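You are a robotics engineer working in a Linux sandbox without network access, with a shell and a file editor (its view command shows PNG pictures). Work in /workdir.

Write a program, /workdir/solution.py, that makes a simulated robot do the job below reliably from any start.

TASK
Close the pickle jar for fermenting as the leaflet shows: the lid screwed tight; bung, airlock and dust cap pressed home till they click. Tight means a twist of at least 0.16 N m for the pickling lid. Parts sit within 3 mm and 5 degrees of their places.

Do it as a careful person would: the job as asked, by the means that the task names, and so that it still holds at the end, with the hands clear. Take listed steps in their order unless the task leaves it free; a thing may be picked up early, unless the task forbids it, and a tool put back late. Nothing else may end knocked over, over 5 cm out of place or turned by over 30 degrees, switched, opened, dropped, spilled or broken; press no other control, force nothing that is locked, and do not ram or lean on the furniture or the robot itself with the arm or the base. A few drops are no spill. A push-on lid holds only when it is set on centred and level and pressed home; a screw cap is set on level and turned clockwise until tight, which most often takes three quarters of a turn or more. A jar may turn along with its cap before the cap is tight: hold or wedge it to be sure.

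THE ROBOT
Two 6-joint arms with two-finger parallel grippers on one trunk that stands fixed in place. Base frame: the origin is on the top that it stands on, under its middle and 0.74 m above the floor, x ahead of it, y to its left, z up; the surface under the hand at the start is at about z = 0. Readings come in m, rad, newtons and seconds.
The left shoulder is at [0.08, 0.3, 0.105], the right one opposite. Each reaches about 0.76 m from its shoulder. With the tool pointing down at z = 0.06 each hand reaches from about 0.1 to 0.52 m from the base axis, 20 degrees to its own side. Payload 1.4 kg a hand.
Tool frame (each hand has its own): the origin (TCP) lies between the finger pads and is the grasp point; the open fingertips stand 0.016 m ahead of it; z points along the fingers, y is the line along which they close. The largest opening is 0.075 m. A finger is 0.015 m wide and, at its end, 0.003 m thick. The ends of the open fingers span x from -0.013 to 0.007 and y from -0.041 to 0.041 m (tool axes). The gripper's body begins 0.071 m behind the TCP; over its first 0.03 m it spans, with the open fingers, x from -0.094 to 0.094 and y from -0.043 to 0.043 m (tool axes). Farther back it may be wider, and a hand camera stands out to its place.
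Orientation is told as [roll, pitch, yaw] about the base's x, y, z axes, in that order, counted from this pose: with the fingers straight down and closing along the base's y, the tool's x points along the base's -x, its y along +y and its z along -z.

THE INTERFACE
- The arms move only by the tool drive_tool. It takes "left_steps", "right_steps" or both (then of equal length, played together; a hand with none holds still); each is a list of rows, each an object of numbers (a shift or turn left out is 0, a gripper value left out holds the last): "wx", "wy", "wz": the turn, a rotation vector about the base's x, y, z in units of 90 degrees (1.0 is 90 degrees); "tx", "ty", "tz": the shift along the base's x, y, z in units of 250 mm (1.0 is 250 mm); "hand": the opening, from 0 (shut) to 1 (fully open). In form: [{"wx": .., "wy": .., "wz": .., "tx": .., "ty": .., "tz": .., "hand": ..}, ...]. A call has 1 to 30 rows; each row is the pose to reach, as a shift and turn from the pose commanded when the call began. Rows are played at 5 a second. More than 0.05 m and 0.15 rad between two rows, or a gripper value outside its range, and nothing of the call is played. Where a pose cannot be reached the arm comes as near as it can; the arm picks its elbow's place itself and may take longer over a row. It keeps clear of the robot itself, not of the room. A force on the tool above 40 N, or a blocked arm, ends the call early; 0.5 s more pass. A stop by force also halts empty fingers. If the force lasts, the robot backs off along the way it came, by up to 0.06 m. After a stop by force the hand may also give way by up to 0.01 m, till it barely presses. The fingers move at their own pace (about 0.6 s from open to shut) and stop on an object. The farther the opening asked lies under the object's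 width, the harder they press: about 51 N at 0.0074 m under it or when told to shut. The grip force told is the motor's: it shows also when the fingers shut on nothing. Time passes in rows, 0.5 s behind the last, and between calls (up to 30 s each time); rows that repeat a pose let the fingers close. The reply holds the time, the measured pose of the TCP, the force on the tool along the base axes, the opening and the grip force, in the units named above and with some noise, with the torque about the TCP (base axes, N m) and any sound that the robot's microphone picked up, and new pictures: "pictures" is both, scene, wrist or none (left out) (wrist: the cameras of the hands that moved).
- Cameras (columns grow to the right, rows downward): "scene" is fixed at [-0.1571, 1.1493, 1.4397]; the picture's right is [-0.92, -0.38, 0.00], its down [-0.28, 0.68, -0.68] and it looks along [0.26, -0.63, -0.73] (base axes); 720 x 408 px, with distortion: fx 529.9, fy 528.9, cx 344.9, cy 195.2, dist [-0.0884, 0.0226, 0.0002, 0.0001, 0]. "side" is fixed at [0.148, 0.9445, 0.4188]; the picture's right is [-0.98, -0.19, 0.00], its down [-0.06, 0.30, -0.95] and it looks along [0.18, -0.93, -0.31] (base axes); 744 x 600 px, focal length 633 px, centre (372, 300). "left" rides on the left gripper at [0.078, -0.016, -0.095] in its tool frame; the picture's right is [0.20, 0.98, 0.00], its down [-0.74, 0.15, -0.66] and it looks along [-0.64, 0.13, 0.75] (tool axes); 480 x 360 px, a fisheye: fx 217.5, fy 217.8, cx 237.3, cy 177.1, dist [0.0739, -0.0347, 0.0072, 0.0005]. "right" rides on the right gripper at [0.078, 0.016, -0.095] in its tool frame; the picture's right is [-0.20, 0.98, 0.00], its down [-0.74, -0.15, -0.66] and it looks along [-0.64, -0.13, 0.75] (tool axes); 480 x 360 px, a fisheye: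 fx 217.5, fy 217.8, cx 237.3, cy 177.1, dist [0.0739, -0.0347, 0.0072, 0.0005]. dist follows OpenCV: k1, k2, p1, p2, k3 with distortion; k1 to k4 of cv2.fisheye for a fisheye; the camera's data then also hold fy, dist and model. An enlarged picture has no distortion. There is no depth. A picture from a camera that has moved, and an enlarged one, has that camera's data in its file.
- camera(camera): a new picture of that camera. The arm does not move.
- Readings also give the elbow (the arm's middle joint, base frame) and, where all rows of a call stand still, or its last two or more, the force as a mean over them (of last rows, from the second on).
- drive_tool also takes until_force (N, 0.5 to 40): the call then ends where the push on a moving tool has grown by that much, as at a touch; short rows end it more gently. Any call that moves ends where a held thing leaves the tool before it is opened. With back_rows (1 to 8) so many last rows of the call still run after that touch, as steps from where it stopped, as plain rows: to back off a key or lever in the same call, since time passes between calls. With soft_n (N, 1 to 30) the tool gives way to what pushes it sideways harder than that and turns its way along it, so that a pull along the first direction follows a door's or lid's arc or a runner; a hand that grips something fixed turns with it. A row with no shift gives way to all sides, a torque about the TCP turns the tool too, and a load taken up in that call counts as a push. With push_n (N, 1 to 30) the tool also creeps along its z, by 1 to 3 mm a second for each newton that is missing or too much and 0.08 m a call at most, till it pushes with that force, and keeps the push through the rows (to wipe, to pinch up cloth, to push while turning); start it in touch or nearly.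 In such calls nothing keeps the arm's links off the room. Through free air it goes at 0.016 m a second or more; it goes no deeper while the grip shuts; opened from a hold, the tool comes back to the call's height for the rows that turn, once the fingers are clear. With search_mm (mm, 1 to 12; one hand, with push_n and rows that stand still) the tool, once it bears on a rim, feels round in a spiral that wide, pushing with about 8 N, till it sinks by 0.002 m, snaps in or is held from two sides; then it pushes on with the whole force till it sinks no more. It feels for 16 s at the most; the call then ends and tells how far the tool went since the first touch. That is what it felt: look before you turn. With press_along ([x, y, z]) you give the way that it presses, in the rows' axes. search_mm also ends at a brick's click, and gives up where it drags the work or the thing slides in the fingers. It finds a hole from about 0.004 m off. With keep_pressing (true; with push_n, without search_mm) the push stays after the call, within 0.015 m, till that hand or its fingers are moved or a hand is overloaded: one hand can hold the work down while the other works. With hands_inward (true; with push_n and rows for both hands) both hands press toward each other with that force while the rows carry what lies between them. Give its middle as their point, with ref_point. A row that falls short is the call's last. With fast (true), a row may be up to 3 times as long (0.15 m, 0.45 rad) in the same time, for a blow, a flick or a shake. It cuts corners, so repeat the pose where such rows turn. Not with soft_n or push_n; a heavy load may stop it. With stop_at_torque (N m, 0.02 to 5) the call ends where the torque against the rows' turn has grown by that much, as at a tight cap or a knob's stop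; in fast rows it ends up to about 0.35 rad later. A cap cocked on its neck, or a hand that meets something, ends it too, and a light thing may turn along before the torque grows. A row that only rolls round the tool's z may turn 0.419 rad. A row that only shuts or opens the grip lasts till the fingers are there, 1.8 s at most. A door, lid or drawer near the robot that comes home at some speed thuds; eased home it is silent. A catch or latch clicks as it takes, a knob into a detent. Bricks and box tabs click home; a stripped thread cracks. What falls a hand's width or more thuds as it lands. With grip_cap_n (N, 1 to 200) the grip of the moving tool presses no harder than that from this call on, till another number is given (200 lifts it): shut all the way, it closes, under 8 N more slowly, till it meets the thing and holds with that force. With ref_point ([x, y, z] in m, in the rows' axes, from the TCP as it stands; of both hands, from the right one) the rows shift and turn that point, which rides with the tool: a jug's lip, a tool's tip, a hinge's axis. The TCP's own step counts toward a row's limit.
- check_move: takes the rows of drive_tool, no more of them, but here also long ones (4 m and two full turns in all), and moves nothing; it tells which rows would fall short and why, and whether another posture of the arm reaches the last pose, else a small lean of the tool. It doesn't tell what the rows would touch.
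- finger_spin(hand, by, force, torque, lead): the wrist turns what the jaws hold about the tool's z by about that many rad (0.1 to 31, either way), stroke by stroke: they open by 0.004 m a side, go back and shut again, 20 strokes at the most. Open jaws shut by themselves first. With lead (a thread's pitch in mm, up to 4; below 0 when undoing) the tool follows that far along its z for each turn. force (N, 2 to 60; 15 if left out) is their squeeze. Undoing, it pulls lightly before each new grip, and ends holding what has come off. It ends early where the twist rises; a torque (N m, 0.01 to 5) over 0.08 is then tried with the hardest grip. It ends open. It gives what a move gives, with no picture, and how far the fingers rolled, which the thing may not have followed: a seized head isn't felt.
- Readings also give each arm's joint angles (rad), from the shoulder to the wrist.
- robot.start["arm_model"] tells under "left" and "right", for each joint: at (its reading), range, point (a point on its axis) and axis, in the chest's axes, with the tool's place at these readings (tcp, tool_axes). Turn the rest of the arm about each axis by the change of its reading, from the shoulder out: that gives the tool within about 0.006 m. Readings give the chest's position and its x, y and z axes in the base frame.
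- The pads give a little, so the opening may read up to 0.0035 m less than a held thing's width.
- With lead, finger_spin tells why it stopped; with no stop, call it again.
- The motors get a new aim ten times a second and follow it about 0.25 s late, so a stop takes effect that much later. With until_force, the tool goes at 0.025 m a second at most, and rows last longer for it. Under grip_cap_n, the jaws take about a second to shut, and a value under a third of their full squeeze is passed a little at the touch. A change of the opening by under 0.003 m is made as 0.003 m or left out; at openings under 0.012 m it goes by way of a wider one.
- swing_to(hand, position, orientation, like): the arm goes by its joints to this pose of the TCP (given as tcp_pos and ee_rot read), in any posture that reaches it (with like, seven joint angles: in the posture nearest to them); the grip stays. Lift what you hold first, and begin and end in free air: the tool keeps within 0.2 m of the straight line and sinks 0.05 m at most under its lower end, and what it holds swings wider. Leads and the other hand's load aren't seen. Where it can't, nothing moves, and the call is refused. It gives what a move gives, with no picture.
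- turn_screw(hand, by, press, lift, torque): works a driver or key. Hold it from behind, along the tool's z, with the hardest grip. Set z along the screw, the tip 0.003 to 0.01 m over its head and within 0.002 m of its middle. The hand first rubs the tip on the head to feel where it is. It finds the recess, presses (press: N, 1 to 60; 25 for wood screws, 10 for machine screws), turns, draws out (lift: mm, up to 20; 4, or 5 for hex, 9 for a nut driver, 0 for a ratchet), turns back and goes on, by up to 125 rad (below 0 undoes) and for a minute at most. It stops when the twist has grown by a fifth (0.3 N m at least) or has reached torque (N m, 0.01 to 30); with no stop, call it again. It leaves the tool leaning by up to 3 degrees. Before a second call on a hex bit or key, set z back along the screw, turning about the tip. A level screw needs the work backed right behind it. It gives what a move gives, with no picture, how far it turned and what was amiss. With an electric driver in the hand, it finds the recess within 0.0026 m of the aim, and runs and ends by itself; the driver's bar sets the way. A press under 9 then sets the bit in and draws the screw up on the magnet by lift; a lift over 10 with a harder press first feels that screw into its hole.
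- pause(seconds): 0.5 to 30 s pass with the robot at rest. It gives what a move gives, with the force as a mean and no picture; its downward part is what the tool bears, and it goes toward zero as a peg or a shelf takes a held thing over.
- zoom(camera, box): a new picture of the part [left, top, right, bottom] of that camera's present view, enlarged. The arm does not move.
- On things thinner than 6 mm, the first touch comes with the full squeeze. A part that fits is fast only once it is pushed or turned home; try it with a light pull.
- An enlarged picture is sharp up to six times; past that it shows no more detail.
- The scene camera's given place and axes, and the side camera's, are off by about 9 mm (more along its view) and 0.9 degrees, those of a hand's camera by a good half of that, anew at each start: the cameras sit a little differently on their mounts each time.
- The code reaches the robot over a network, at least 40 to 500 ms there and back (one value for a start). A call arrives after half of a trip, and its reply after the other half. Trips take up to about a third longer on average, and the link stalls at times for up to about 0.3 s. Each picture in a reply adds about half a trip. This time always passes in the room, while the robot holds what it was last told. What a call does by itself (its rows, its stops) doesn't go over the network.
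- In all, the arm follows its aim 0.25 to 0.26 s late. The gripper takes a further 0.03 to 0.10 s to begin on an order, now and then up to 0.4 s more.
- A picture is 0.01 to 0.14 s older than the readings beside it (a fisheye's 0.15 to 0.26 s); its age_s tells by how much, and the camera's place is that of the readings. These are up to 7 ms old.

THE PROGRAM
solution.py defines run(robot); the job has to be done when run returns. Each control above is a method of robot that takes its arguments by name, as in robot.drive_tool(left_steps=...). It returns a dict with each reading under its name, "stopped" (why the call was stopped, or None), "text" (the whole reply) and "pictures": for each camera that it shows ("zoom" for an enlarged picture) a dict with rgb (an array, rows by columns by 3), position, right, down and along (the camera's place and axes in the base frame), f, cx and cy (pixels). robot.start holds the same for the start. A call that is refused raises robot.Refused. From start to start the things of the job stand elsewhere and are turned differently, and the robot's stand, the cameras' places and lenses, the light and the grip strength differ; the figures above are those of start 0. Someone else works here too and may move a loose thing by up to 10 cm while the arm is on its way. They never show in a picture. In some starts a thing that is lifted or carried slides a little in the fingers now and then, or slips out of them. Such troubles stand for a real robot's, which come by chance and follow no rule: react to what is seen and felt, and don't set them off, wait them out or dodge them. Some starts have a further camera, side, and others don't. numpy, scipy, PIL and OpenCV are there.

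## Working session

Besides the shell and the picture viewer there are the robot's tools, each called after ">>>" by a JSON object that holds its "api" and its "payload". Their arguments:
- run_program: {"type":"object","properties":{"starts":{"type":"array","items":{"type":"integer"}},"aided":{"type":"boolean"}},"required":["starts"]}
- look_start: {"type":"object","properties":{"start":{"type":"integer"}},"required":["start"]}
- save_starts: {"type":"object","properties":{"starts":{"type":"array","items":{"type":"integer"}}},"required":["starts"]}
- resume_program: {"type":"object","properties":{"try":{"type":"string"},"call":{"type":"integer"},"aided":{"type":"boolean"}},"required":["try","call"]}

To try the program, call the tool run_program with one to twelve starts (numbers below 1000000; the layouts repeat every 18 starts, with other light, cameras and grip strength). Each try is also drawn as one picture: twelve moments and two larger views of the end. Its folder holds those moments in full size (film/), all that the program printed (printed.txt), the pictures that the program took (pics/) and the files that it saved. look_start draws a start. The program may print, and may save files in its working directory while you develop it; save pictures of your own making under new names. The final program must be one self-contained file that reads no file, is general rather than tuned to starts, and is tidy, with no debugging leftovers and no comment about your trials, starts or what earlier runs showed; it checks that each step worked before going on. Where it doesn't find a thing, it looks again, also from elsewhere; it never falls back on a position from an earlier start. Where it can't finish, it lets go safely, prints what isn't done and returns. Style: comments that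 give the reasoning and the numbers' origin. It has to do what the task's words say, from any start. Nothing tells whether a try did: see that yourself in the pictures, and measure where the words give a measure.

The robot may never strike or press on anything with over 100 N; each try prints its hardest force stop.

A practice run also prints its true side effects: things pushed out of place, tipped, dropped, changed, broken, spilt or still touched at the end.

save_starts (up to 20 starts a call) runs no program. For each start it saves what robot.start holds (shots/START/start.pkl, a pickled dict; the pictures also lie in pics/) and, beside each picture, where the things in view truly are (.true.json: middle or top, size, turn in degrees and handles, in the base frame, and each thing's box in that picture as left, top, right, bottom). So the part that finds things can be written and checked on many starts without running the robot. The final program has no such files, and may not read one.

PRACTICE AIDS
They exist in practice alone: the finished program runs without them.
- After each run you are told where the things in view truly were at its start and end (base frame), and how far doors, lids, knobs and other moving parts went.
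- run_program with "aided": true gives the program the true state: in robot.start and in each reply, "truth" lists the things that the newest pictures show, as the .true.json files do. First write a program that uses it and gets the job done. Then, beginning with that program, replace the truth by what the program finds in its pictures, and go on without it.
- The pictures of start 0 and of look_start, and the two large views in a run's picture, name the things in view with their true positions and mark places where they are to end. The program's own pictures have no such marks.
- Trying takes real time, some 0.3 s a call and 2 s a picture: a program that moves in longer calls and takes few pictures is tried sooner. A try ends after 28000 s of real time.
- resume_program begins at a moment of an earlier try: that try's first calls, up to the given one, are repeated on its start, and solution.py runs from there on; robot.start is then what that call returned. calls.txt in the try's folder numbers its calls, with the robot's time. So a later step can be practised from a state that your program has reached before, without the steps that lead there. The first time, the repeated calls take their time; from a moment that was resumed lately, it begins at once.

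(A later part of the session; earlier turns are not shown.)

View /workdir/pics/m.jpg

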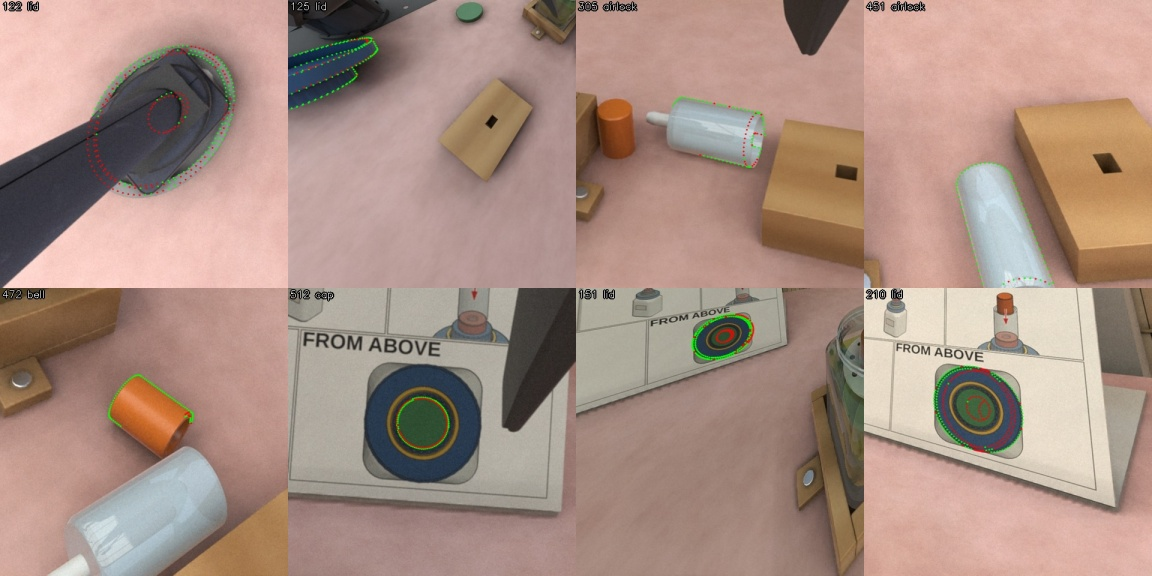

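```bash
cd /workdir && wc -l src/*.py && cat src/a_kin.py src/b_room.py
```

```text
  159 src/a_kin.py
   63 src/b_room.py
  227 src/c_see.py
  271 src/d_fit.py
  304 src/e_arm.py
   76 src/f_spot.py
  134 src/g_table.py
  190 src/h_plan.py
  407 src/i_job.py
 1831 total
import itertools
import re

import cv2
import numpy as np
from scipy import ndimage
from scipy.spatial import ConvexHull
from scipy.spatial.transform import Rotation

MM = 1e-3
DEG = np.pi / 180
UP = np.array([0.0, 0.0, 1.0])
HANDS = ("left", "right")


# --------------------------------------------------------------------------------------
# Geometry and arm kinematics
# --------------------------------------------------------------------------------------

def unit(v):
    return v / np.maximum(np.linalg.norm(v, axis=-1, keepdims=True), 1e-12)


def rot_x(a):
    c, s = np.cos(a), np.sin(a)
    return np.array([[1, 0, 0], [0, c, -s], [0, s, c]])


def rot_y(a):
    c, s = np.cos(a), np.sin(a)
    return np.array([[c, 0, s], [0, 1, 0], [-s, 0, c]])


def rot_z(a):
    c, s = np.cos(a), np.sin(a)
    return np.array([[c, -s, 0], [s, c, 0], [0, 0, 1]])


def rot_of(rotvec):
    return Rotation.from_rotvec(rotvec).as_matrix()


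def rotvec_of(matrix):
    return Rotation.from_matrix(matrix).as_rotvec()


def angle_between(a, b):
    return np.arctan2(np.linalg.norm(np.cross(a, b)), np.dot(a, b))


def rot_between(a, b):
    """The smallest rotation that takes direction a to direction b."""
    axis = np.cross(a, b)
    if np.linalg.norm(axis) < 1e-9:
        axis = np.cross(a, [1.0, 0.3, 0.0])
    return rot_of(unit(axis) * angle_between(a, b))


class Pose:
    """A rigid frame: origin p, axes as the columns of R."""

    def __init__(self, p, R):
        self.p, self.R = np.array(p, float), np.array(R, float)

    def out(self, local):
        return np.asarray(local) @ self.R.T + self.p

    def local(self, outer):
        return (np.asarray(outer) - self.p) @ self.R

    def __matmul__(self, other):
        return Pose(self.out(other.p), self.R @ other.R)

    def inverse(self):
        return Pose(-self.p @ self.R, self.R.T)

    def shifted(self, by):
        return Pose(self.p + by, self.R)

    def turned(self, R, about):
        return Pose(about + R @ (self.p - about), R @ self.R)

    @property
    def axis(self):
        return self.R[:, 2]

    @property
    def tilt(self):
        return angle_between(self.axis, UP)


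TOOL_DOWN = np.diag([-1.0, 1.0, -1.0])


def tool_axes(heading, lean):
    """Fingers leaning out from straight down towards `heading`, closing along a level line."""
    return rot_z(heading) @ rot_y(-lean) @ TOOL_DOWN


def heading_of(axes):
    return np.arctan2(-axes[0, 1], axes[1, 1])


def lean_of(axes):
    return np.arctan2(-axes[2, 0], -axes[2, 2])


class Kinematics:
    """Closed-form model of one arm. The link lengths are those of robot.start["arm_model"]."""

    SHOULDER_OUT, UPPER, FORE, WRIST = 0.02, 0.264, np.array([0.245, 0.0, 0.06]), 0.074
    TCP = np.array([0.044, 0.0, 0.1663])    # from where the last two axes cross, in tool axes

    def __init__(self, model, chest):
        self.base = np.array([*model["point"][0][:2], chest[2]])
        self.sense = np.sign(model["axis"][0][2])       # the two arms are mirror images
        self.limits = np.delete(np.array(model["range"]), 2, axis=0)    # joint 3 is a dummy

    def links(self, q):
        """Shoulder, elbow, the wrist's frame and the tool's frame."""
        R = rot_z(self.sense * q[0])
        shoulder = self.base + self.SHOULDER_OUT * R[:, 0]
        R = R @ rot_y(q[1])
        elbow = shoulder + self.UPPER * R[:, 2]
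        R = R @ rot_y(q[2] - np.pi / 2)
        wrist = Pose(elbow + R @ self.FORE, R @ rot_y(q[3] - np.pi / 2))
        R = wrist.R @ rot_x(self.sense * (np.pi / 2 - q[4])) @ rot_z(-self.sense * q[5]) @ TOOL_DOWN
        return shoulder, elbow, wrist, Pose(wrist.p - self.WRIST * wrist.axis + R @ self.TCP, R)

    def tool(self, q):
        return self.links(q)[3]

    def jacobian(self, q):
        """How the tool shifts and turns with each joint."""
        here, moved = self.tool(q), [self.tool(q + 1e-5 * e) for e in np.eye(6)]
        return np.column_stack([np.r_[pose.p - here.p, rotvec_of(pose.R @ here.R.T)] for pose in moved]) / 1e-5

    def joints(self, pose):
        """Joint angles for a tool pose, whatever their limits; out of reach, the elbow is straight."""
        centre = pose.out(-self.TCP) - self.base
        bearing = np.arctan2(centre[1], centre[0])
        R = rot_z(-bearing) @ pose.R
        pitch = np.arctan2(R[0, 2], R[2, 2]) % (2 * np.pi)
        side = np.arcsin(np.clip(R[1, 2], -1, 1))
        rest = (rot_y(pitch - np.pi) @ rot_x(side)).T @ R @ TOOL_DOWN
        out = np.hypot(*centre[:2]) - self.SHOULDER_OUT - self.WRIST * np.sin(pitch)
        high = centre[2] - self.WRIST * np.cos(pitch)
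        fore = np.linalg.norm(self.FORE)
        cos_bend = (out ** 2 + high ** 2 - self.UPPER ** 2 - fore ** 2) / (2 * self.UPPER * fore)
        cos_bend = np.clip(cos_bend, -1, 1)
        bend = np.arccos(cos_bend)
        shoulder = np.arctan2(out, high) - np.arctan2(fore * np.sin(bend), self.UPPER + fore * cos_bend)
        elbow = bend + np.arctan2(self.FORE[2], self.FORE[0])
        return np.array([self.sense * bearing, shoulder, elbow, pitch - shoulder - elbow,
                         np.pi / 2 - self.sense * side, -self.sense * np.arctan2(rest[1, 0], rest[0, 0])])

    def spare(self, q):
        """Distance to the nearest joint limit; a straight elbow (0.24 rad) counts as one."""
        return min((q - self.limits[:, 0]).min(), (self.limits[:, 1] - q).min(), (q[2] - 0.5) / 2)
# --------------------------------------------------------------------------------------
# Clearance: the robot as spheres, the things on the table as cylinders and wedges
# --------------------------------------------------------------------------------------

def sphere_chain(a, b, radius, count):
    return np.c_[np.linspace(a, b, count), np.full(count, radius)]


# Measured on enlarged pictures of the hand: x, y, z and radius in mm, in tool axes.
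# A finger is a triangular plate; its y counts outward from its pad.
FINGER_SPHERES = MM * np.array([
    [4, 2, 12, 4], [-2, 2, 12, 4], [3, 3, 3, 5], [-10, 2, 4, 5], [2, 4, -8, 6], [-20, 3, -6, 6],
    [0, 6, -21, 8], [-16, 6, -22, 9], [-34, 4, -20, 8], [-3, 9, -38, 12], [-25, 9, -40, 12],
    [-50, 7, -36, 11], [-72, 7, -44, 11], [-95, 7, -49, 11], [-5, 11, -54, 13], [-32, 11, -54, 13]])
PALM_SPHERES = MM * np.array(
    [[x, y, -78, 20] for x in (-10, -42, -74) for y in (-27, 0, 27)]
    + [[-44, 0, z, 35] for z in (-110, -140, -175)])
CAMERA_SPHERES = MM * np.array([[90, 18, -109, 23], [58, 13, -112, 11], [36, 10, -114, 11], [12, 7, -116, 11]])
# The camera mast stands between the shoulders and leans backwards.
MAST_SPHERES = np.vstack([sphere_chain([0, 0, 0.0], [0, 0, 0.07], 0.052, 3),
                          sphere_chain([-0.01, 0, 0.11], [-0.16, 0, 0.5], 0.035, 10)])


def hand_spheres(side, opening):
    fingers = FINGER_SPHERES + [0, opening / 2, 0, 0]
    camera = CAMERA_SPHERES * [1, 1 if side == "right" else -1, 1, 1]
    return np.vstack([fingers, fingers * [1, -1, 1, 1], PALM_SPHERES, camera])


def sphere_gaps(a, b):
    """For each sphere of a, its gap to the nearest of b."""
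    return (np.linalg.norm(a[:, None, :3] - b[None, :, :3], axis=2) - b[:, 3]).min(axis=1) - a[:, 3]


def beyond(a, b):
    """The signed distance from a square corner, given those from its two faces."""
    return np.hypot(np.maximum(a, 0), np.maximum(b, 0)) + np.minimum(np.maximum(a, b), 0)


class Post:
    """An upright thing on the table: all within `radius` of a rectangle with these half sides."""

    def __init__(self, xy, radius, height, half=(0.0, 0.0)):
        self.xy, self.radius, self.height, self.half = np.array(xy[:2], float), radius, height, half

    def distance(self, points):
        out = beyond(*(np.abs(points[:, :2] - self.xy) - self.half).T) - self.radius
        return beyond(out, points[:, 2] - self.height)


class Leaflet:
    """The leaflet: a 420 mm wide board that leans back on a stand, 193 mm deep and 265 mm high."""

    HALF_WIDTH, DEPTH, HEIGHT, SETBACK = 0.21, 0.193, 0.265, 0.15

    def __init__(self, foot_xy, heading):
        self.frame = Pose([*foot_xy, 0.0], rot_z(heading))     # middle of the front edge, x backwards

    def distance(self, points):
        x, y, z = self.frame.local(points).T
        front = (z * self.SETBACK - x * self.HEIGHT) / np.hypot(self.SETBACK, self.HEIGHT)
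        across = np.max([front, x - self.DEPTH, z - self.HEIGHT], axis=0)
        return beyond(across, np.abs(y) - self.HALF_WIDTH)
```

```bash
cd /workdir && cat src/c_see.py src/d_fit.py
```

```text
# --------------------------------------------------------------------------------------
# Pictures
# --------------------------------------------------------------------------------------

class View:
    """One picture with its lens. Points are given in the camera's axes (right, down, along)."""

    def __init__(self, picture, table=None):
        self.rgb = picture["rgb"].astype(np.float32)
        self.size = np.array(self.rgb.shape[1::-1])
        axes = np.column_stack([picture["right"], picture["down"], picture["along"]])
        self.told = Pose(picture["position"], rot_of(rotvec_of(axes)))
        self.focal = np.array([picture["f"], picture.get("fy", picture["f"])])
        self.centre = np.array([picture["cx"], picture["cy"]]) - 0.5    # told from the pixel's corner
        self.model, self.dist = picture.get("model"), picture.get("dist")
        self.smooth = cv2.GaussianBlur(self.rgb, (0, 0), 0.7)
        self.table = table_colour(self.smooth) if table is None else table

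    def _radius(self, angle):
        """Distance from the centre, in focal lengths, of a ray `angle` off the axis."""
        if self.model == "fisheye":
            return angle * np.polyval([*self.dist[3::-1], 1], angle ** 2)
        r = np.tan(np.minimum(angle, 1.5))
        if self.model is None:
            return r
        return r * np.polyval([self.dist[1], self.dist[0], 1], np.minimum(r, 1.3) ** 2)

    def project(self, points):
        off = np.maximum(np.linalg.norm(points[..., :2], axis=-1, keepdims=True), 1e-9)
        return points[..., :2] / off * self._radius(np.arctan2(off, points[..., 2:])) * self.focal + self.centre

    def rays(self, pixels):
        flat = (np.asarray(pixels, float) - self.centre) / self.focal
        angles = np.linspace(0, 1.45, 3000)
        angle = np.interp(np.linalg.norm(flat, axis=-1, keepdims=True), self._radius(angles), angles)
        return np.concatenate([unit(flat) * np.sin(angle), np.cos(angle)], axis=-1)

    def shows(self, pixels, margin=0):
        inside = np.all((pixels >= margin) & (pixels <= self.size - 1 - margin), axis=-1)
        if self.model == "fisheye":     # its corners are black
            inside &= np.linalg.norm(pixels - self.centre, axis=-1) < 0.495 * self.size[0] - margin
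        return inside


def sample(image, pixels):
    pixels = pixels.astype(np.float32)
    return cv2.remap(image, pixels[..., 0], pixels[..., 1], cv2.INTER_LINEAR, borderMode=cv2.BORDER_REPLICATE)


def tint(rgb):
    """Log of red and of blue over green: light and shade cancel, and a colour cast only shifts it."""
    log = np.log(rgb + 6.0)     # the 6 keeps the grain in dark pixels small
    return log[..., ::2] - log[..., 1:2]


def table_colour(rgb):
    """The commonest pinkish colour. All others are judged against it, which takes out the camera's cast."""
    colours = rgb[::3, ::3].reshape(-1, 3)
    colours = colours[colours.mean(axis=1) > 60]
    tints, centre = tint(colours), np.array([0.21, -0.06])
    for width in (0.1, 0.07, 0.05, 0.04, 0.04):
        off = np.linalg.norm(tints - centre, axis=1)
        near = off <= max(width, np.percentile(off, 1))
        centre = tints[near].mean(axis=0)
    return np.percentile(colours[near], 60, axis=0)


# --------------------------------------------------------------------------------------
# Models: the edges that a thing shows to a camera
# --------------------------------------------------------------------------------------

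RIM, CREASE, LINE = 0, 1, 2     # against the background; within the outline; a bright thin line


class Edges:
    """Sample points on a model's edges, with their direction and the side that is outward."""

    def __init__(self, points, along, outward, kind, label):
        self.points, self.along, self.outward = points, along, outward
        self.kind = np.broadcast_to(kind, len(points))
        self.label = np.broadcast_to(label, len(points))

    def _fields(self):
        return self.points, self.along, self.outward, self.kind, self.label

    def __getitem__(self, which):
        return Edges(*(field[which] for field in self._fields()))

    def placed(self, pose):
        return Edges(pose.out(self.points), self.along @ pose.R.T, self.outward @ pose.R.T, self.kind, self.label)

    @staticmethod
    def line(a, b, outward, kind, label, spacing):
        count = int(np.linalg.norm(b - a) / spacing + 0.8)
        points = a + (b - a) * ((np.arange(count) + 0.5) / max(count, 1))[:, None]
        return Edges(points, np.tile(unit(b - a), (count, 1)), np.tile(outward, (count, 1)), kind, label)

    @staticmethod
    def joined(many):
        return Edges(*map(np.concatenate, zip(*(edges._fields() for edges in many))))


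class Lathe:
    """A round part. Its profile (radius, height in mm) runs outward below, up outside, inward on top."""

    def __init__(self, name, profile):
        self.name = name
        self.profile = MM * np.array(profile, float)
        self.radius, self.height = self.profile.max(axis=0)
        self.middle = UP * self.height / 2

    def outline(self, pose, count=8):
        """Points all over the part: every corner of its profile at `count` bearings."""
        turn = np.linspace(0, 2 * np.pi, count + 1)
        ring = np.c_[np.cos(turn), np.sin(turn), 0 * turn]
        return pose.out(self.profile[:, None, :1] * ring + self.profile[:, None, 1:] * UP)

    def span(self, pose):
        """The heights of its lowest and its highest point."""
        heights = self.outline(pose, 24)[..., 2]
        return heights.min(), heights.max()

    def spheres(self, pose):
        points = self.outline(pose)[[1, len(self.profile) // 2, -3]].reshape(-1, 3)
        return np.c_[points, np.full(len(points), 4 * MM)]

    def hits(self, points, directions):
        """Signed distances along rays to the surface, nan where a face is missed."""
        (r0, z0), (dr, dz) = self.profile.T, (np.roll(self.profile, -1, axis=0) - self.profile).T
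        flat = np.abs(dz) < 1e-7
        slope = dr / np.where(flat, 1, dz)
        pz, vz = points[:, 2:], directions[:, 2:]
        pp, pv, vv = ((u[:, :2] * v[:, :2]).sum(axis=1, keepdims=True)
                      for u, v in ((points, points), (points, directions), (directions, directions)))
        cone = r0 + (pz - z0) * slope
        a, b, c = vv - (vz * slope) ** 2, pv - cone * vz * slope, pp - cone ** 2
        with np.errstate(all="ignore"):
            root = np.sqrt(b * b - a * c)
            on_cone = np.stack([(-b - root) / a, (-b + root) / a])
            share = (pz + on_cone * vz - z0) / dz
            on_cone[~((share >= 0) & (share <= 1)) | flat] = np.nan
            on_flat = (z0 - pz) / vz
            share = (np.sqrt(pp + 2 * pv * on_flat + vv * on_flat ** 2) - r0) / dr
            on_flat[~((share >= 0) & (share <= 1) & flat)] = np.nan
        return np.hstack([*on_cone, on_flat])

    def hides(self, points, eye):
        return (self.hits(points, unit(eye - points)) > 0).any(axis=1)

    def edges(self, eye):
        spacing = max(self.radius, self.height / 2) / 14
        run = np.roll(self.profile, -1, axis=0) - self.profile
        normals = unit(run[:, ::-1] * [1, -1])
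        bearing, reach = np.arctan2(eye[1], eye[0]), np.hypot(*eye[:2])

        def around(turn, rz):
            return np.c_[rz[..., 0] * np.cos(turn), rz[..., 0] * np.sin(turn), rz[..., 1] + 0 * turn]

        found = []
        for i, corner in enumerate(self.profile):
            if corner[0] > 0:       # the circle that this corner of the profile makes
                turn = np.linspace(0, 2 * np.pi, max(12, int(2 * np.pi * corner[0] / spacing)), endpoint=False)
                points = around(turn, corner)
                before, after = (((eye - points) * around(turn, normals[k])).sum(axis=1) > 0 for k in (i - 1, i))
                circle = Edges(points, around(turn + np.pi / 2, np.array([1.0, 0])),
                               around(turn, unit(normals[i - 1] + normals[i])), CREASE, self.name)
                sharp = normals[i - 1] @ normals[i] < 0.8
                found.append(circle[(before != after) | (before & after & sharp)])
            n_r, n_z = normals[i]
            cosine = (n_r * corner[0] - n_z * (eye[2] - corner[1])) / (n_r * reach + 1e-12)
            count = int(np.linalg.norm(run[i]) / spacing + 0.3)
            if abs(cosine) < 1 and count and n_r > 0:       # the two lines where the face turns away
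                rz = corner + run[i] * ((np.arange(count) + 0.5) / count)[:, None]
                for sign in (-1, 1):
                    turn = np.full(count, bearing + sign * np.arccos(cosine))
                    found.append(Edges(around(turn, rz), around(turn, unit(run[i])), around(turn, normals[i]),
                                       CREASE, self.name))
        edges = Edges.joined(found)
        lifted = edges.points + 0.03 * MM * edges.outward       # so that a face doesn't hide its own edge
        hits = self.hits(lifted, unit(eye - lifted))
        edges.kind = np.where((hits < 0).any(axis=1), CREASE, RIM)
        return edges[~(hits > 0).any(axis=1)]


class Solid:
    """A convex thing with flat faces, given by its corners in mm."""

    def __init__(self, name, corners, spacing=2 * MM):
        self.name, self.spacing = name, spacing
        self.corners = MM * np.array(corners, float)
        self.middle = self.corners.mean(axis=0)
        hull = ConvexHull(self.corners)
        self.normals, self.levels = hull.equations[:, :3], hull.equations[:, 3]
        self.seams = [(face, other, *np.delete(hull.simplices[face], k))
                      for face, others in enumerate(hull.neighbors) for k, other in enumerate(others) if face < other]

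    def hides(self, points, eye):
        outside = points @ self.normals.T + self.levels
        leaving = unit(eye - points) @ self.normals.T
        cross = -outside / np.where(leaving == 0, 1e-12, leaving)
        enters = np.where(leaving < 0, cross, 0).max(axis=1)
        return np.maximum(enters, 0) < np.where(leaving >= 0, cross, np.inf).min(axis=1)

    def edges(self, eye):
        facing = self.normals @ eye + self.levels > 0
        return Edges.joined([Edges.line(self.corners[a], self.corners[b], unit(self.normals[f] + self.normals[g]),
                                        RIM, self.name, self.spacing)
                             for f, g, a, b in self.seams if facing[f] != facing[g]])


class Group:
    """Several models, each with its pose, that move as one and hide one another."""

    def __init__(self, members, middle):
        self.members, self.middle = members, np.array(middle, float)

    def hides(self, points, eye):
        return np.any([model.hides(pose.local(points), pose.local(eye)) for model, pose in self.members], axis=0)

    def edges(self, eye):
        found = []
        for i, (model, pose) in enumerate(self.members):
            edges = model.edges(pose.local(eye)).placed(pose)
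            for other, place in self.members[:i] + self.members[i + 1:]:
                edges = edges[~other.hides(place.local(edges.points + 0.05 * MM * edges.outward), place.local(eye))]
            found.append(edges)
        return Edges.joined(found)
# Profiles measured on enlarged pictures of the parts, in the leaflet's order.
PARTS = {name: Lathe(name, profile) for name, profile in {
    "disc": [(0, 2), (36, 2), (36, 5), (7, 5), (7, 37.8), (5.6, 40), (0, 40)],
    "weight": [(7.7, 0), (21, 0), (21, 28), (9.2, 28), (7.7, 26.4)],
    "lid": [(43.5, 0), (46.7, 0), (46.7, 16), (45, 18), (23.7, 18), (23.7, 41), (22.5, 42), (14.4, 42),
            (13.4, 41), (13.4, 14), (43.5, 14)],
    "ring": [(25.7, 0), (29, 0), (29, 12), (25.7, 12)],
    "bung": [(5.1, 0), (10.9, 0), (12.8, 5), (12.8, 14), (16.5, 14), (16.5, 25), (15.5, 26), (6.5, 26), (5.1, 24.5)],
    "airlock": [(0, 0), (3.3, 0), (4.2, 3), (4.2, 21.5), (17.5, 21.5), (17.5, 76), (15.1, 76), (15.1, 25), (0, 25)],
    "bell": [(10, 0), (11.9, 0), (11.9, 32.8), (0, 32.8), (0, 31), (10, 31)],
    "cap": [(18.5, 0), (21.7, 0), (21.7, 12), (20.7, 13), (0, 13), (0, 10), (18.5, 10)],
}.items()}


ORIGIN = Pose(np.zeros(3), np.eye(3))


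def box(*spans):
    return list(itertools.product(*spans))


def rounded_square(half, radius, z):
    return [(half - radius) * np.sqrt(2) * rot_z((corner + 45) * DEG)[:, 0] + radius * rot_z((corner + turn) * DEG)[:, 0]
            + z * UP for corner in range(0, 360, 90) for turn in range(0, 91, 15)]


class Jar:
    """The square glass jar in its tray, with the brine, the label and the thread."""

    RIM_HEIGHT, NECK = 163 * MM, 41.25 * MM
    name, middle = "jar", UP * 0.13

    def __init__(self):
        turn = np.linspace(-80, 510, 130) * DEG
        out = np.c_[np.cos(turn), np.sin(turn), 0 * turn]
        rise = MM * (151.2 + 5 * turn / (2 * np.pi))
        self.thread = Edges(self.NECK * out + np.outer(rise, UP), np.cross(UP, out), out, LINE, "glass")
        self.rim = Edges(self.NECK * out + 162.8 * MM * UP, np.cross(UP, out), out, CREASE, "glass")[:79]
        self.glass = Solid("glass", rounded_square(45.9, 18.2, 40) + rounded_square(45.9, 18.2, 126.4)
                           + rounded_square(40, 40, 146.8), 3 * MM)
        self.brine = Solid("pickles", rounded_square(42.75, 15.75, 40) + rounded_square(42.75, 15.75, 119.2), 3 * MM)
        self.label = Solid("label", box((-46.3, -46.29), (-25.1, 25.1), (65.7, 100.3)), 4 * MM)
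        self.tray = Solid("wood", box((-58.8, 58.8), (-58.8, 58.8), (0, 39.6)), 8 * MM)

    def hides(self, points, eye):
        return self.tray.hides(points, eye) | self.glass.hides(points, eye)

    def edges(self, eye):
        tray, brine, glass = (solid.edges(eye) for solid in (self.tray, self.brine, self.glass))
        glass.kind = np.full(len(glass.points), CREASE)     # it has no colour of its own
        found = [self.thread, self.rim[self.rim.outward @ eye < 0], tray[~self.glass.hides(tray.points, eye)],
                 brine[brine.points[:, 2] > 0.05], glass[(glass.points[:, 2] > 0.05) & (glass.points[:, 2] < 0.145)]]
        return Edges.joined(found + [self.label.edges(eye)] * int(eye[0] < -0.06))


class Fingers(Group):
    """The two fingers in tool axes, each as two solids between three measured cross-sections (mm)."""

    TIP = [(7, 0, 15), (7, 2, 15), (6, 0, 16), (6, 2, 16), (-6.7, 0, 16), (-6.7, 2, 16)]
    KINK = [(8.3, 0.7, -13.1), (8.3, 6.3, -13.1), (-30.4, 0.7, -13.1), (-30.4, 2.7, -13.1)]
    ROOT = [(11.6, 3.7, -60), (11.6, 24.1, -60), (-71.7, 3.7, -60), (-71.7, 7.4, -60)]
    SOLIDS = [(sign, Solid("finger", np.multiply(corners, [1, sign, 1]), 1.5 * MM))
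              for corners, sign in itertools.product((TIP + KINK, KINK + ROOT), (1, -1))]

    def __init__(self, opening):
        super().__init__([(solid, ORIGIN.shifted([0, sign * opening / 2, 0])) for sign, solid in self.SOLIDS], [0, 0, 0])

    def hides(self, points, eye):
        # With a margin, so that a finger's own edge is never taken for one just beside it.
        return np.any([Group.hides(self, points + MM * np.array(by), eye)
                       for by in ([0.6, 0.9, 0.6], [0.6, -0.9, 0.6])], axis=0)

    def edges(self, eye):
        edges = super().edges(eye)
        return edges[(edges.points[:, 2] > -34 * MM) & (np.abs(edges.points[:, 2] - MM * self.KINK[0][2]) > 1e-6)]


# Colours as tints less the table's: a line from the lit to the shaded face, the distance from that
# line at which the likeness has fallen to a half, and the range of brightness (the table's is 1).
COLOURS = {
    "disc": ((-0.20, 0.00), (-0.12, -0.02), 0.05, (0.85, 9)),
    "weight": ((0.16, -0.12), (0.24, -0.40), 0.08, (0.1, 0.85)),
    "lid": ((-0.80, 0.50), (-0.24, 0.28), 0.15, (0.1, 9)),
    "ring": ((0.02, -1.10), (0.02, -0.70), 0.16, (0.25, 9)),
    "bung": ((0.55, -0.10), (0.85, -0.17), 0.2, (0.1, 9)),
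    "airlock": ((-0.32, 0.10), (-0.15, 0.05), 0.05, (0.55, 1.35)),
    "bell": ((0.33, -0.42), (0.46, -0.80), 0.14, (0.3, 9)),
    "cap": ((-0.80, -0.35), (-0.36, -0.28), 0.15, (0.15, 9)),
    "wood": ((0.02, -0.30), (0.10, -0.50), 0.08, (0.3, 9)),
    "pickles": ((-0.19, -0.24), (-0.30, -0.45), 0.13, (0.15, 0.75)),
    "paper": ((-0.18, -0.01), (-0.15, -0.03), 0.06, (0.6, 9)),
    "label": ((-0.16, -0.08), (-0.08, -0.16), 0.06, (0.7, 9)),
    "finger": ((-0.22, 0.04), (-0.05, 0.02), 0.25, (-9, 0.5)),
    "table": ((-0.01, 0.00), (0.02, 0.00), 0.07, (0.4, 9)),
}


def likeness(rgb, name, table):
    """From 0 to 1: how much each pixel looks like `name`, given the table's colour in this camera."""
    start, end, spread, (dark, bright) = COLOURS[name]
    run = np.subtract(end, start)
    off = tint(rgb) - tint(table) - start
    off = off - np.clip(off @ run / (run @ run), 0, 1)[..., None] * run
    level = rgb.mean(axis=-1) / table.mean()
    lit = np.clip(np.minimum(level - dark, bright - level) / 0.15 + 0.5, 0, 1)
    return (lit / (1 + ((off ** 2).sum(axis=-1) / spread ** 2) ** 2)).astype(np.float32)


# --------------------------------------------------------------------------------------
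# Fitting a model to a picture
# --------------------------------------------------------------------------------------

def drawn(view, model, pose, screens=()):
    """The model's edges that show in the picture, with their pixels and outward normals there.

    `screens` are (model, pose) of other things that may stand in front; all poses are in camera axes.
    """
    eye = np.zeros(3)
    edges = model.edges(pose.local(eye)).placed(pose)
    for thing, place in screens:
        edges = edges[~thing.hides(place.local(edges.points), place.local(eye))]
    edges = edges[view.shows(view.project(edges.points), 4) & (edges.points[:, 2] > 0.02)]
    pixels = view.project(edges.points)
    normals = unit(view.project(edges.points + 0.1 * MM * edges.along) - pixels)[:, ::-1] * [1, -1]
    outward = view.project(edges.points + 0.1 * MM * edges.outward) - pixels
    normals[(normals * outward).sum(axis=1) < 0] *= -1
    return edges, pixels, normals


def edge_offsets(view, edges, pixels, normals, reach):
    """How far out along its normal each edge lies in the picture (pixels), and how clear it is (0 to 1)."""
    pad = 8
    steps = np.arange(-2 * np.ceil(reach) - pad, 2 * np.ceil(reach) + pad + 1) / 2      # half pixels
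    line = pixels[:, None] + normals[:, None] * steps[:, None]
    across = normals[:, None, ::-1] * [1, -1]
    colour = sum(sample(view.smooth, line + shift * across) for shift in (-2, -1, 0, 1, 2)) / 5

    def shifted(values, by):
        return values[:, pad + by:values.shape[1] - pad + by]

    contrast = np.linalg.norm(shifted(colour, 2) - shifted(colour, -2), axis=2)
    worth = np.ones_like(contrast)
    thin = edges.kind == LINE
    if thin.any():      # bright in blue over 2 mm, and darker for 1 mm on both sides
        per_mm = np.linalg.norm(view.project(edges.points[thin] + [MM, 0, 0]) - pixels[thin], axis=1)
        sideways = (np.maximum(per_mm, 1.5)[:, None] * normals[thin])[:, None]
        blue = [sample(view.smooth[..., 2], line[thin, pad:-pad] + k * sideways) for k in np.arange(-1.75, 2, 0.5)]
        before, band, after = np.mean(blue[:2], axis=0), np.mean(blue[2:6], axis=0), np.mean(blue[6:], axis=0)
        contrast[thin] = ndimage.gaussian_filter1d(np.maximum(2 * band - before - after, 0), 1.5, axis=1)
        worth[thin] = np.clip((band - np.maximum(before, after)) / 4, 0, 1)
    for name in set(edges.label[edges.kind == RIM]):
        # An outline has the part's colour on its inner side only.
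        rim = (edges.kind == RIM) & (edges.label == name)
        like = likeness(colour[rim], name, view.table)
        inner = np.maximum(shifted(like, -4), shifted(like, -8))
        worth[rim] = 0.15 + 0.85 * np.clip(inner - shifted(like, 5), 0, 1)
    offsets = steps[pad:-pad]
    score = contrast / (contrast + 15) * worth * np.exp(-0.5 * (offsets / reach) ** 2)
    peak = (contrast[:, 1:-1] >= contrast[:, :-2]) & (contrast[:, 1:-1] > contrast[:, 2:])
    best = 1 + np.argmax(score[:, 1:-1] * peak, axis=1)
    rows = np.arange(len(pixels))
    left, top, right = (contrast[rows, best + k] for k in (-1, 0, 1))
    fine = 0.25 * np.clip((right - left) / np.maximum(2 * top - left - right, 1e-6), -1, 1)
    return offsets[best] + fine, np.clip((top - 3) / 10, 0, 1) * peak[rows, best - 1]   # grain makes up to 3


class Fit:
    """A model's pose in camera axes, the share of its edges that the picture bears out, and the doubt in its tilt."""

    def __init__(self, pose, support=0.0, count=0, hidden=0, wobble=1.0):
        self.pose, self.support, self.count, self.wobble = pose, support, count, wobble
        # To rank fits, hidden edges count as much as chance gives, so that nothing is gained by hiding faint ones.
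        self.merit = (support * count + 0.2 * hidden) / max(count + hidden, 1)


def fit_edges(view, model, guess, screens=(), reach=12, shift=10 * MM, tilt=4 * DEG, spin=1e-4, start=None):
    """Gauss-Newton on the edge offsets. `shift`, `tilt` and `spin` tell how far off the guess may be."""
    pose = start or guess
    prior = np.diag(1 / np.array([shift, shift, shift, tilt, tilt, spin]) ** 2)
    for width in [*np.geomspace(max(reach, 2.5), 2.5, 7), 2.0, 2.0]:
        edges, pixels, normals = drawn(view, model, pose, screens)
        if len(pixels) < 8:
            return Fit(guess)
        offsets, clear = edge_offsets(view, edges, pixels, normals, width)
        if width > 5:       # in a wide search an inner edge is easily taken for its neighbour
            clear = clear * np.where(edges.kind == CREASE, 0.05, 1)
        middle = pose.out(model.middle)
        slope = np.stack([((view.project(edges.points + 1e-5 * e) - pixels) * normals).sum(axis=1) / 1e-5
                          for e in np.eye(3)], axis=1)
        jacobian = np.c_[slope, np.cross(edges.points - middle, slope) @ pose.R]
        strayed = np.r_[middle - guess.out(model.middle), rotvec_of(guess.R.T @ pose.R)]
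        step, noise = np.zeros(6), max(0.4, width / 6)
        for tolerance in (width, width / 2, width / 3, width / 4, width / 4):
            weight = clear / (1 + ((offsets - jacobian @ step) / max(tolerance, 0.8)) ** 2) ** 2
            # Neighbouring samples err alike, so all together count as 30 at the most.
            weight = weight / noise ** 2 * min(1, 30 / max(weight.sum(), 1))
            information = jacobian.T @ (weight[:, None] * jacobian)
            step = np.linalg.solve(information + prior, jacobian.T @ (weight * offsets) - prior @ strayed)
        pose = pose.turned(rot_of(pose.R @ step[3:]), middle).shifted(step[:3])
    agrees = (np.abs(offsets - jacobian @ step) < 1.0) * clear
    hidden = max(len(model.edges(pose.local(np.zeros(3))).points) - len(pixels), 0)
    return Fit(pose, agrees.mean(), len(pixels), hidden, np.sqrt(np.diag(np.linalg.inv(information + prior))[3:5].sum()))


def slide(view, model, guess, screens=(), within=15 * MM, depths=(0.9, 0.95, 1.0, 1.05, 1.1)):
    """Slides the outline across the picture and in depth, to where it best parts its colour from the rest."""
    middle = guess.out(model.middle)
    centre = view.project(middle)
    per_metre = np.linalg.norm(view.project(middle + [MM, 0, 0]) - centre) / MM
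    stride = max(1.0, within * per_metre / 24)
    grid = np.arange(-24, 25) * stride
    shifts = np.stack(np.meshgrid(grid, grid), axis=-1).reshape(-1, 1, 2)
    shifts = shifts[np.linalg.norm(shifts[:, 0], axis=1) <= within * per_metre]
    maps, best = {}, (-np.inf, guess)
    for depth in depths:
        pose = guess.shifted(middle * (depth - 1))
        edges, pixels, normals = drawn(view, model, pose, screens)
        score, count = np.zeros(len(shifts)), 10
        for name in set(edges.label[edges.kind == RIM]):
            if name not in maps:
                maps[name] = cv2.GaussianBlur(np.dstack([likeness(view.smooth, name, view.table), view.rgb]), (0, 0), 0.7 * stride)
            rim = (edges.kind == RIM) & (edges.label == name)
            at, gap = pixels[rim] + shifts, 1.5 * stride * normals[rim]
            change = sample(maps[name], at - gap) - sample(maps[name], at + gap)
            contrast = np.linalg.norm(change[..., 1:], axis=2)      # counts too, as a glossy face loses its colour
            score += (change[..., 0] + 1.5 * contrast / (contrast + 30)).sum(axis=1)
            count += rim.sum()
        if score.max() / count > best[0]:
            there = view.rays(centre + shifts[np.argmax(score), 0]) * np.linalg.norm(middle) * depth
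            best = (score.max() / count, guess.shifted(there - middle))
    return best[1]


def find(view, model, guess, screens=(), within=15 * MM, tilt=5 * DEG, spin=1e-4):
    """Fits from many starts, as an edge may catch on its neighbour. The poorer the best so far, the longer it tries."""
    random = np.random.default_rng(0)
    depths = min(within / np.linalg.norm(guess.out(model.middle)), 0.16) * np.linspace(-1, 1, 7)
    best, in_vain = fit_edges(view, model, guess, screens, 10, within, tilt, spin), 0
    for attempt in range(30):
        start = best.pose if attempt % 2 else guess
        turn = random.normal(size=3) * [tilt, tilt, spin] * 0.5 * (attempt > 0)
        start = start.turned(rot_of(start.R @ turn), start.out(model.middle))
        if attempt % 2:
            start = start.shifted(random.normal(size=3) * 2 * MM)
        else:
            start = slide(view, model, start, screens, within, 1 + depths)
        fit = fit_edges(view, model, guess, screens, random.choice([6, 10, 14]), within, tilt, spin, start)
        in_vain = 0 if fit.merit > best.merit + 0.02 else in_vain + 1
        best = max(best, fit, key=lambda fit: fit.merit)
        if in_vain >= np.interp(best.support, [0.55, 0.7, 0.85], [16, 5, 2]):
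            break
    return best


def find_tumbled(view, part, guess, screens, within, up):
    """Also tries the part leaning, lying and upside down. `up` is the vertical in camera axes."""
    def evidence(fit):      # the outline may be the same either way up, so every further edge counts
        return fit.count * (2 * fit.support - 0.9)

    kept = find(view, part, guess, screens, within)
    level = rot_between(UP, up)
    axes = [level @ rot_z(heading * DEG) @ rot_y(tilt * DEG) @ UP
            for tilt, step in ((0, 360), (30, 60), (90, 20), (130, 45), (180, 360)) for heading in range(0, 360, step)]
    fits = []
    for pose, axis in [(kept.pose, -kept.pose.axis), *((guess, axis) for axis in axes)]:
        start = pose.turned(rot_between(pose.axis, axis), pose.out(part.middle))
        start = slide(view, part, start, screens, max(within, 20 * MM))
        fits.append(fit_edges(view, part, start, screens, 14, within, 15 * DEG))
    fits = [find(view, part, fit.pose, screens, 8 * MM, 10 * DEG) for fit in sorted(fits, key=evidence)[-3:]]
    best = max(fits, key=evidence)
    return best if evidence(best) > 1.1 * evidence(kept) + 5 else kept
```

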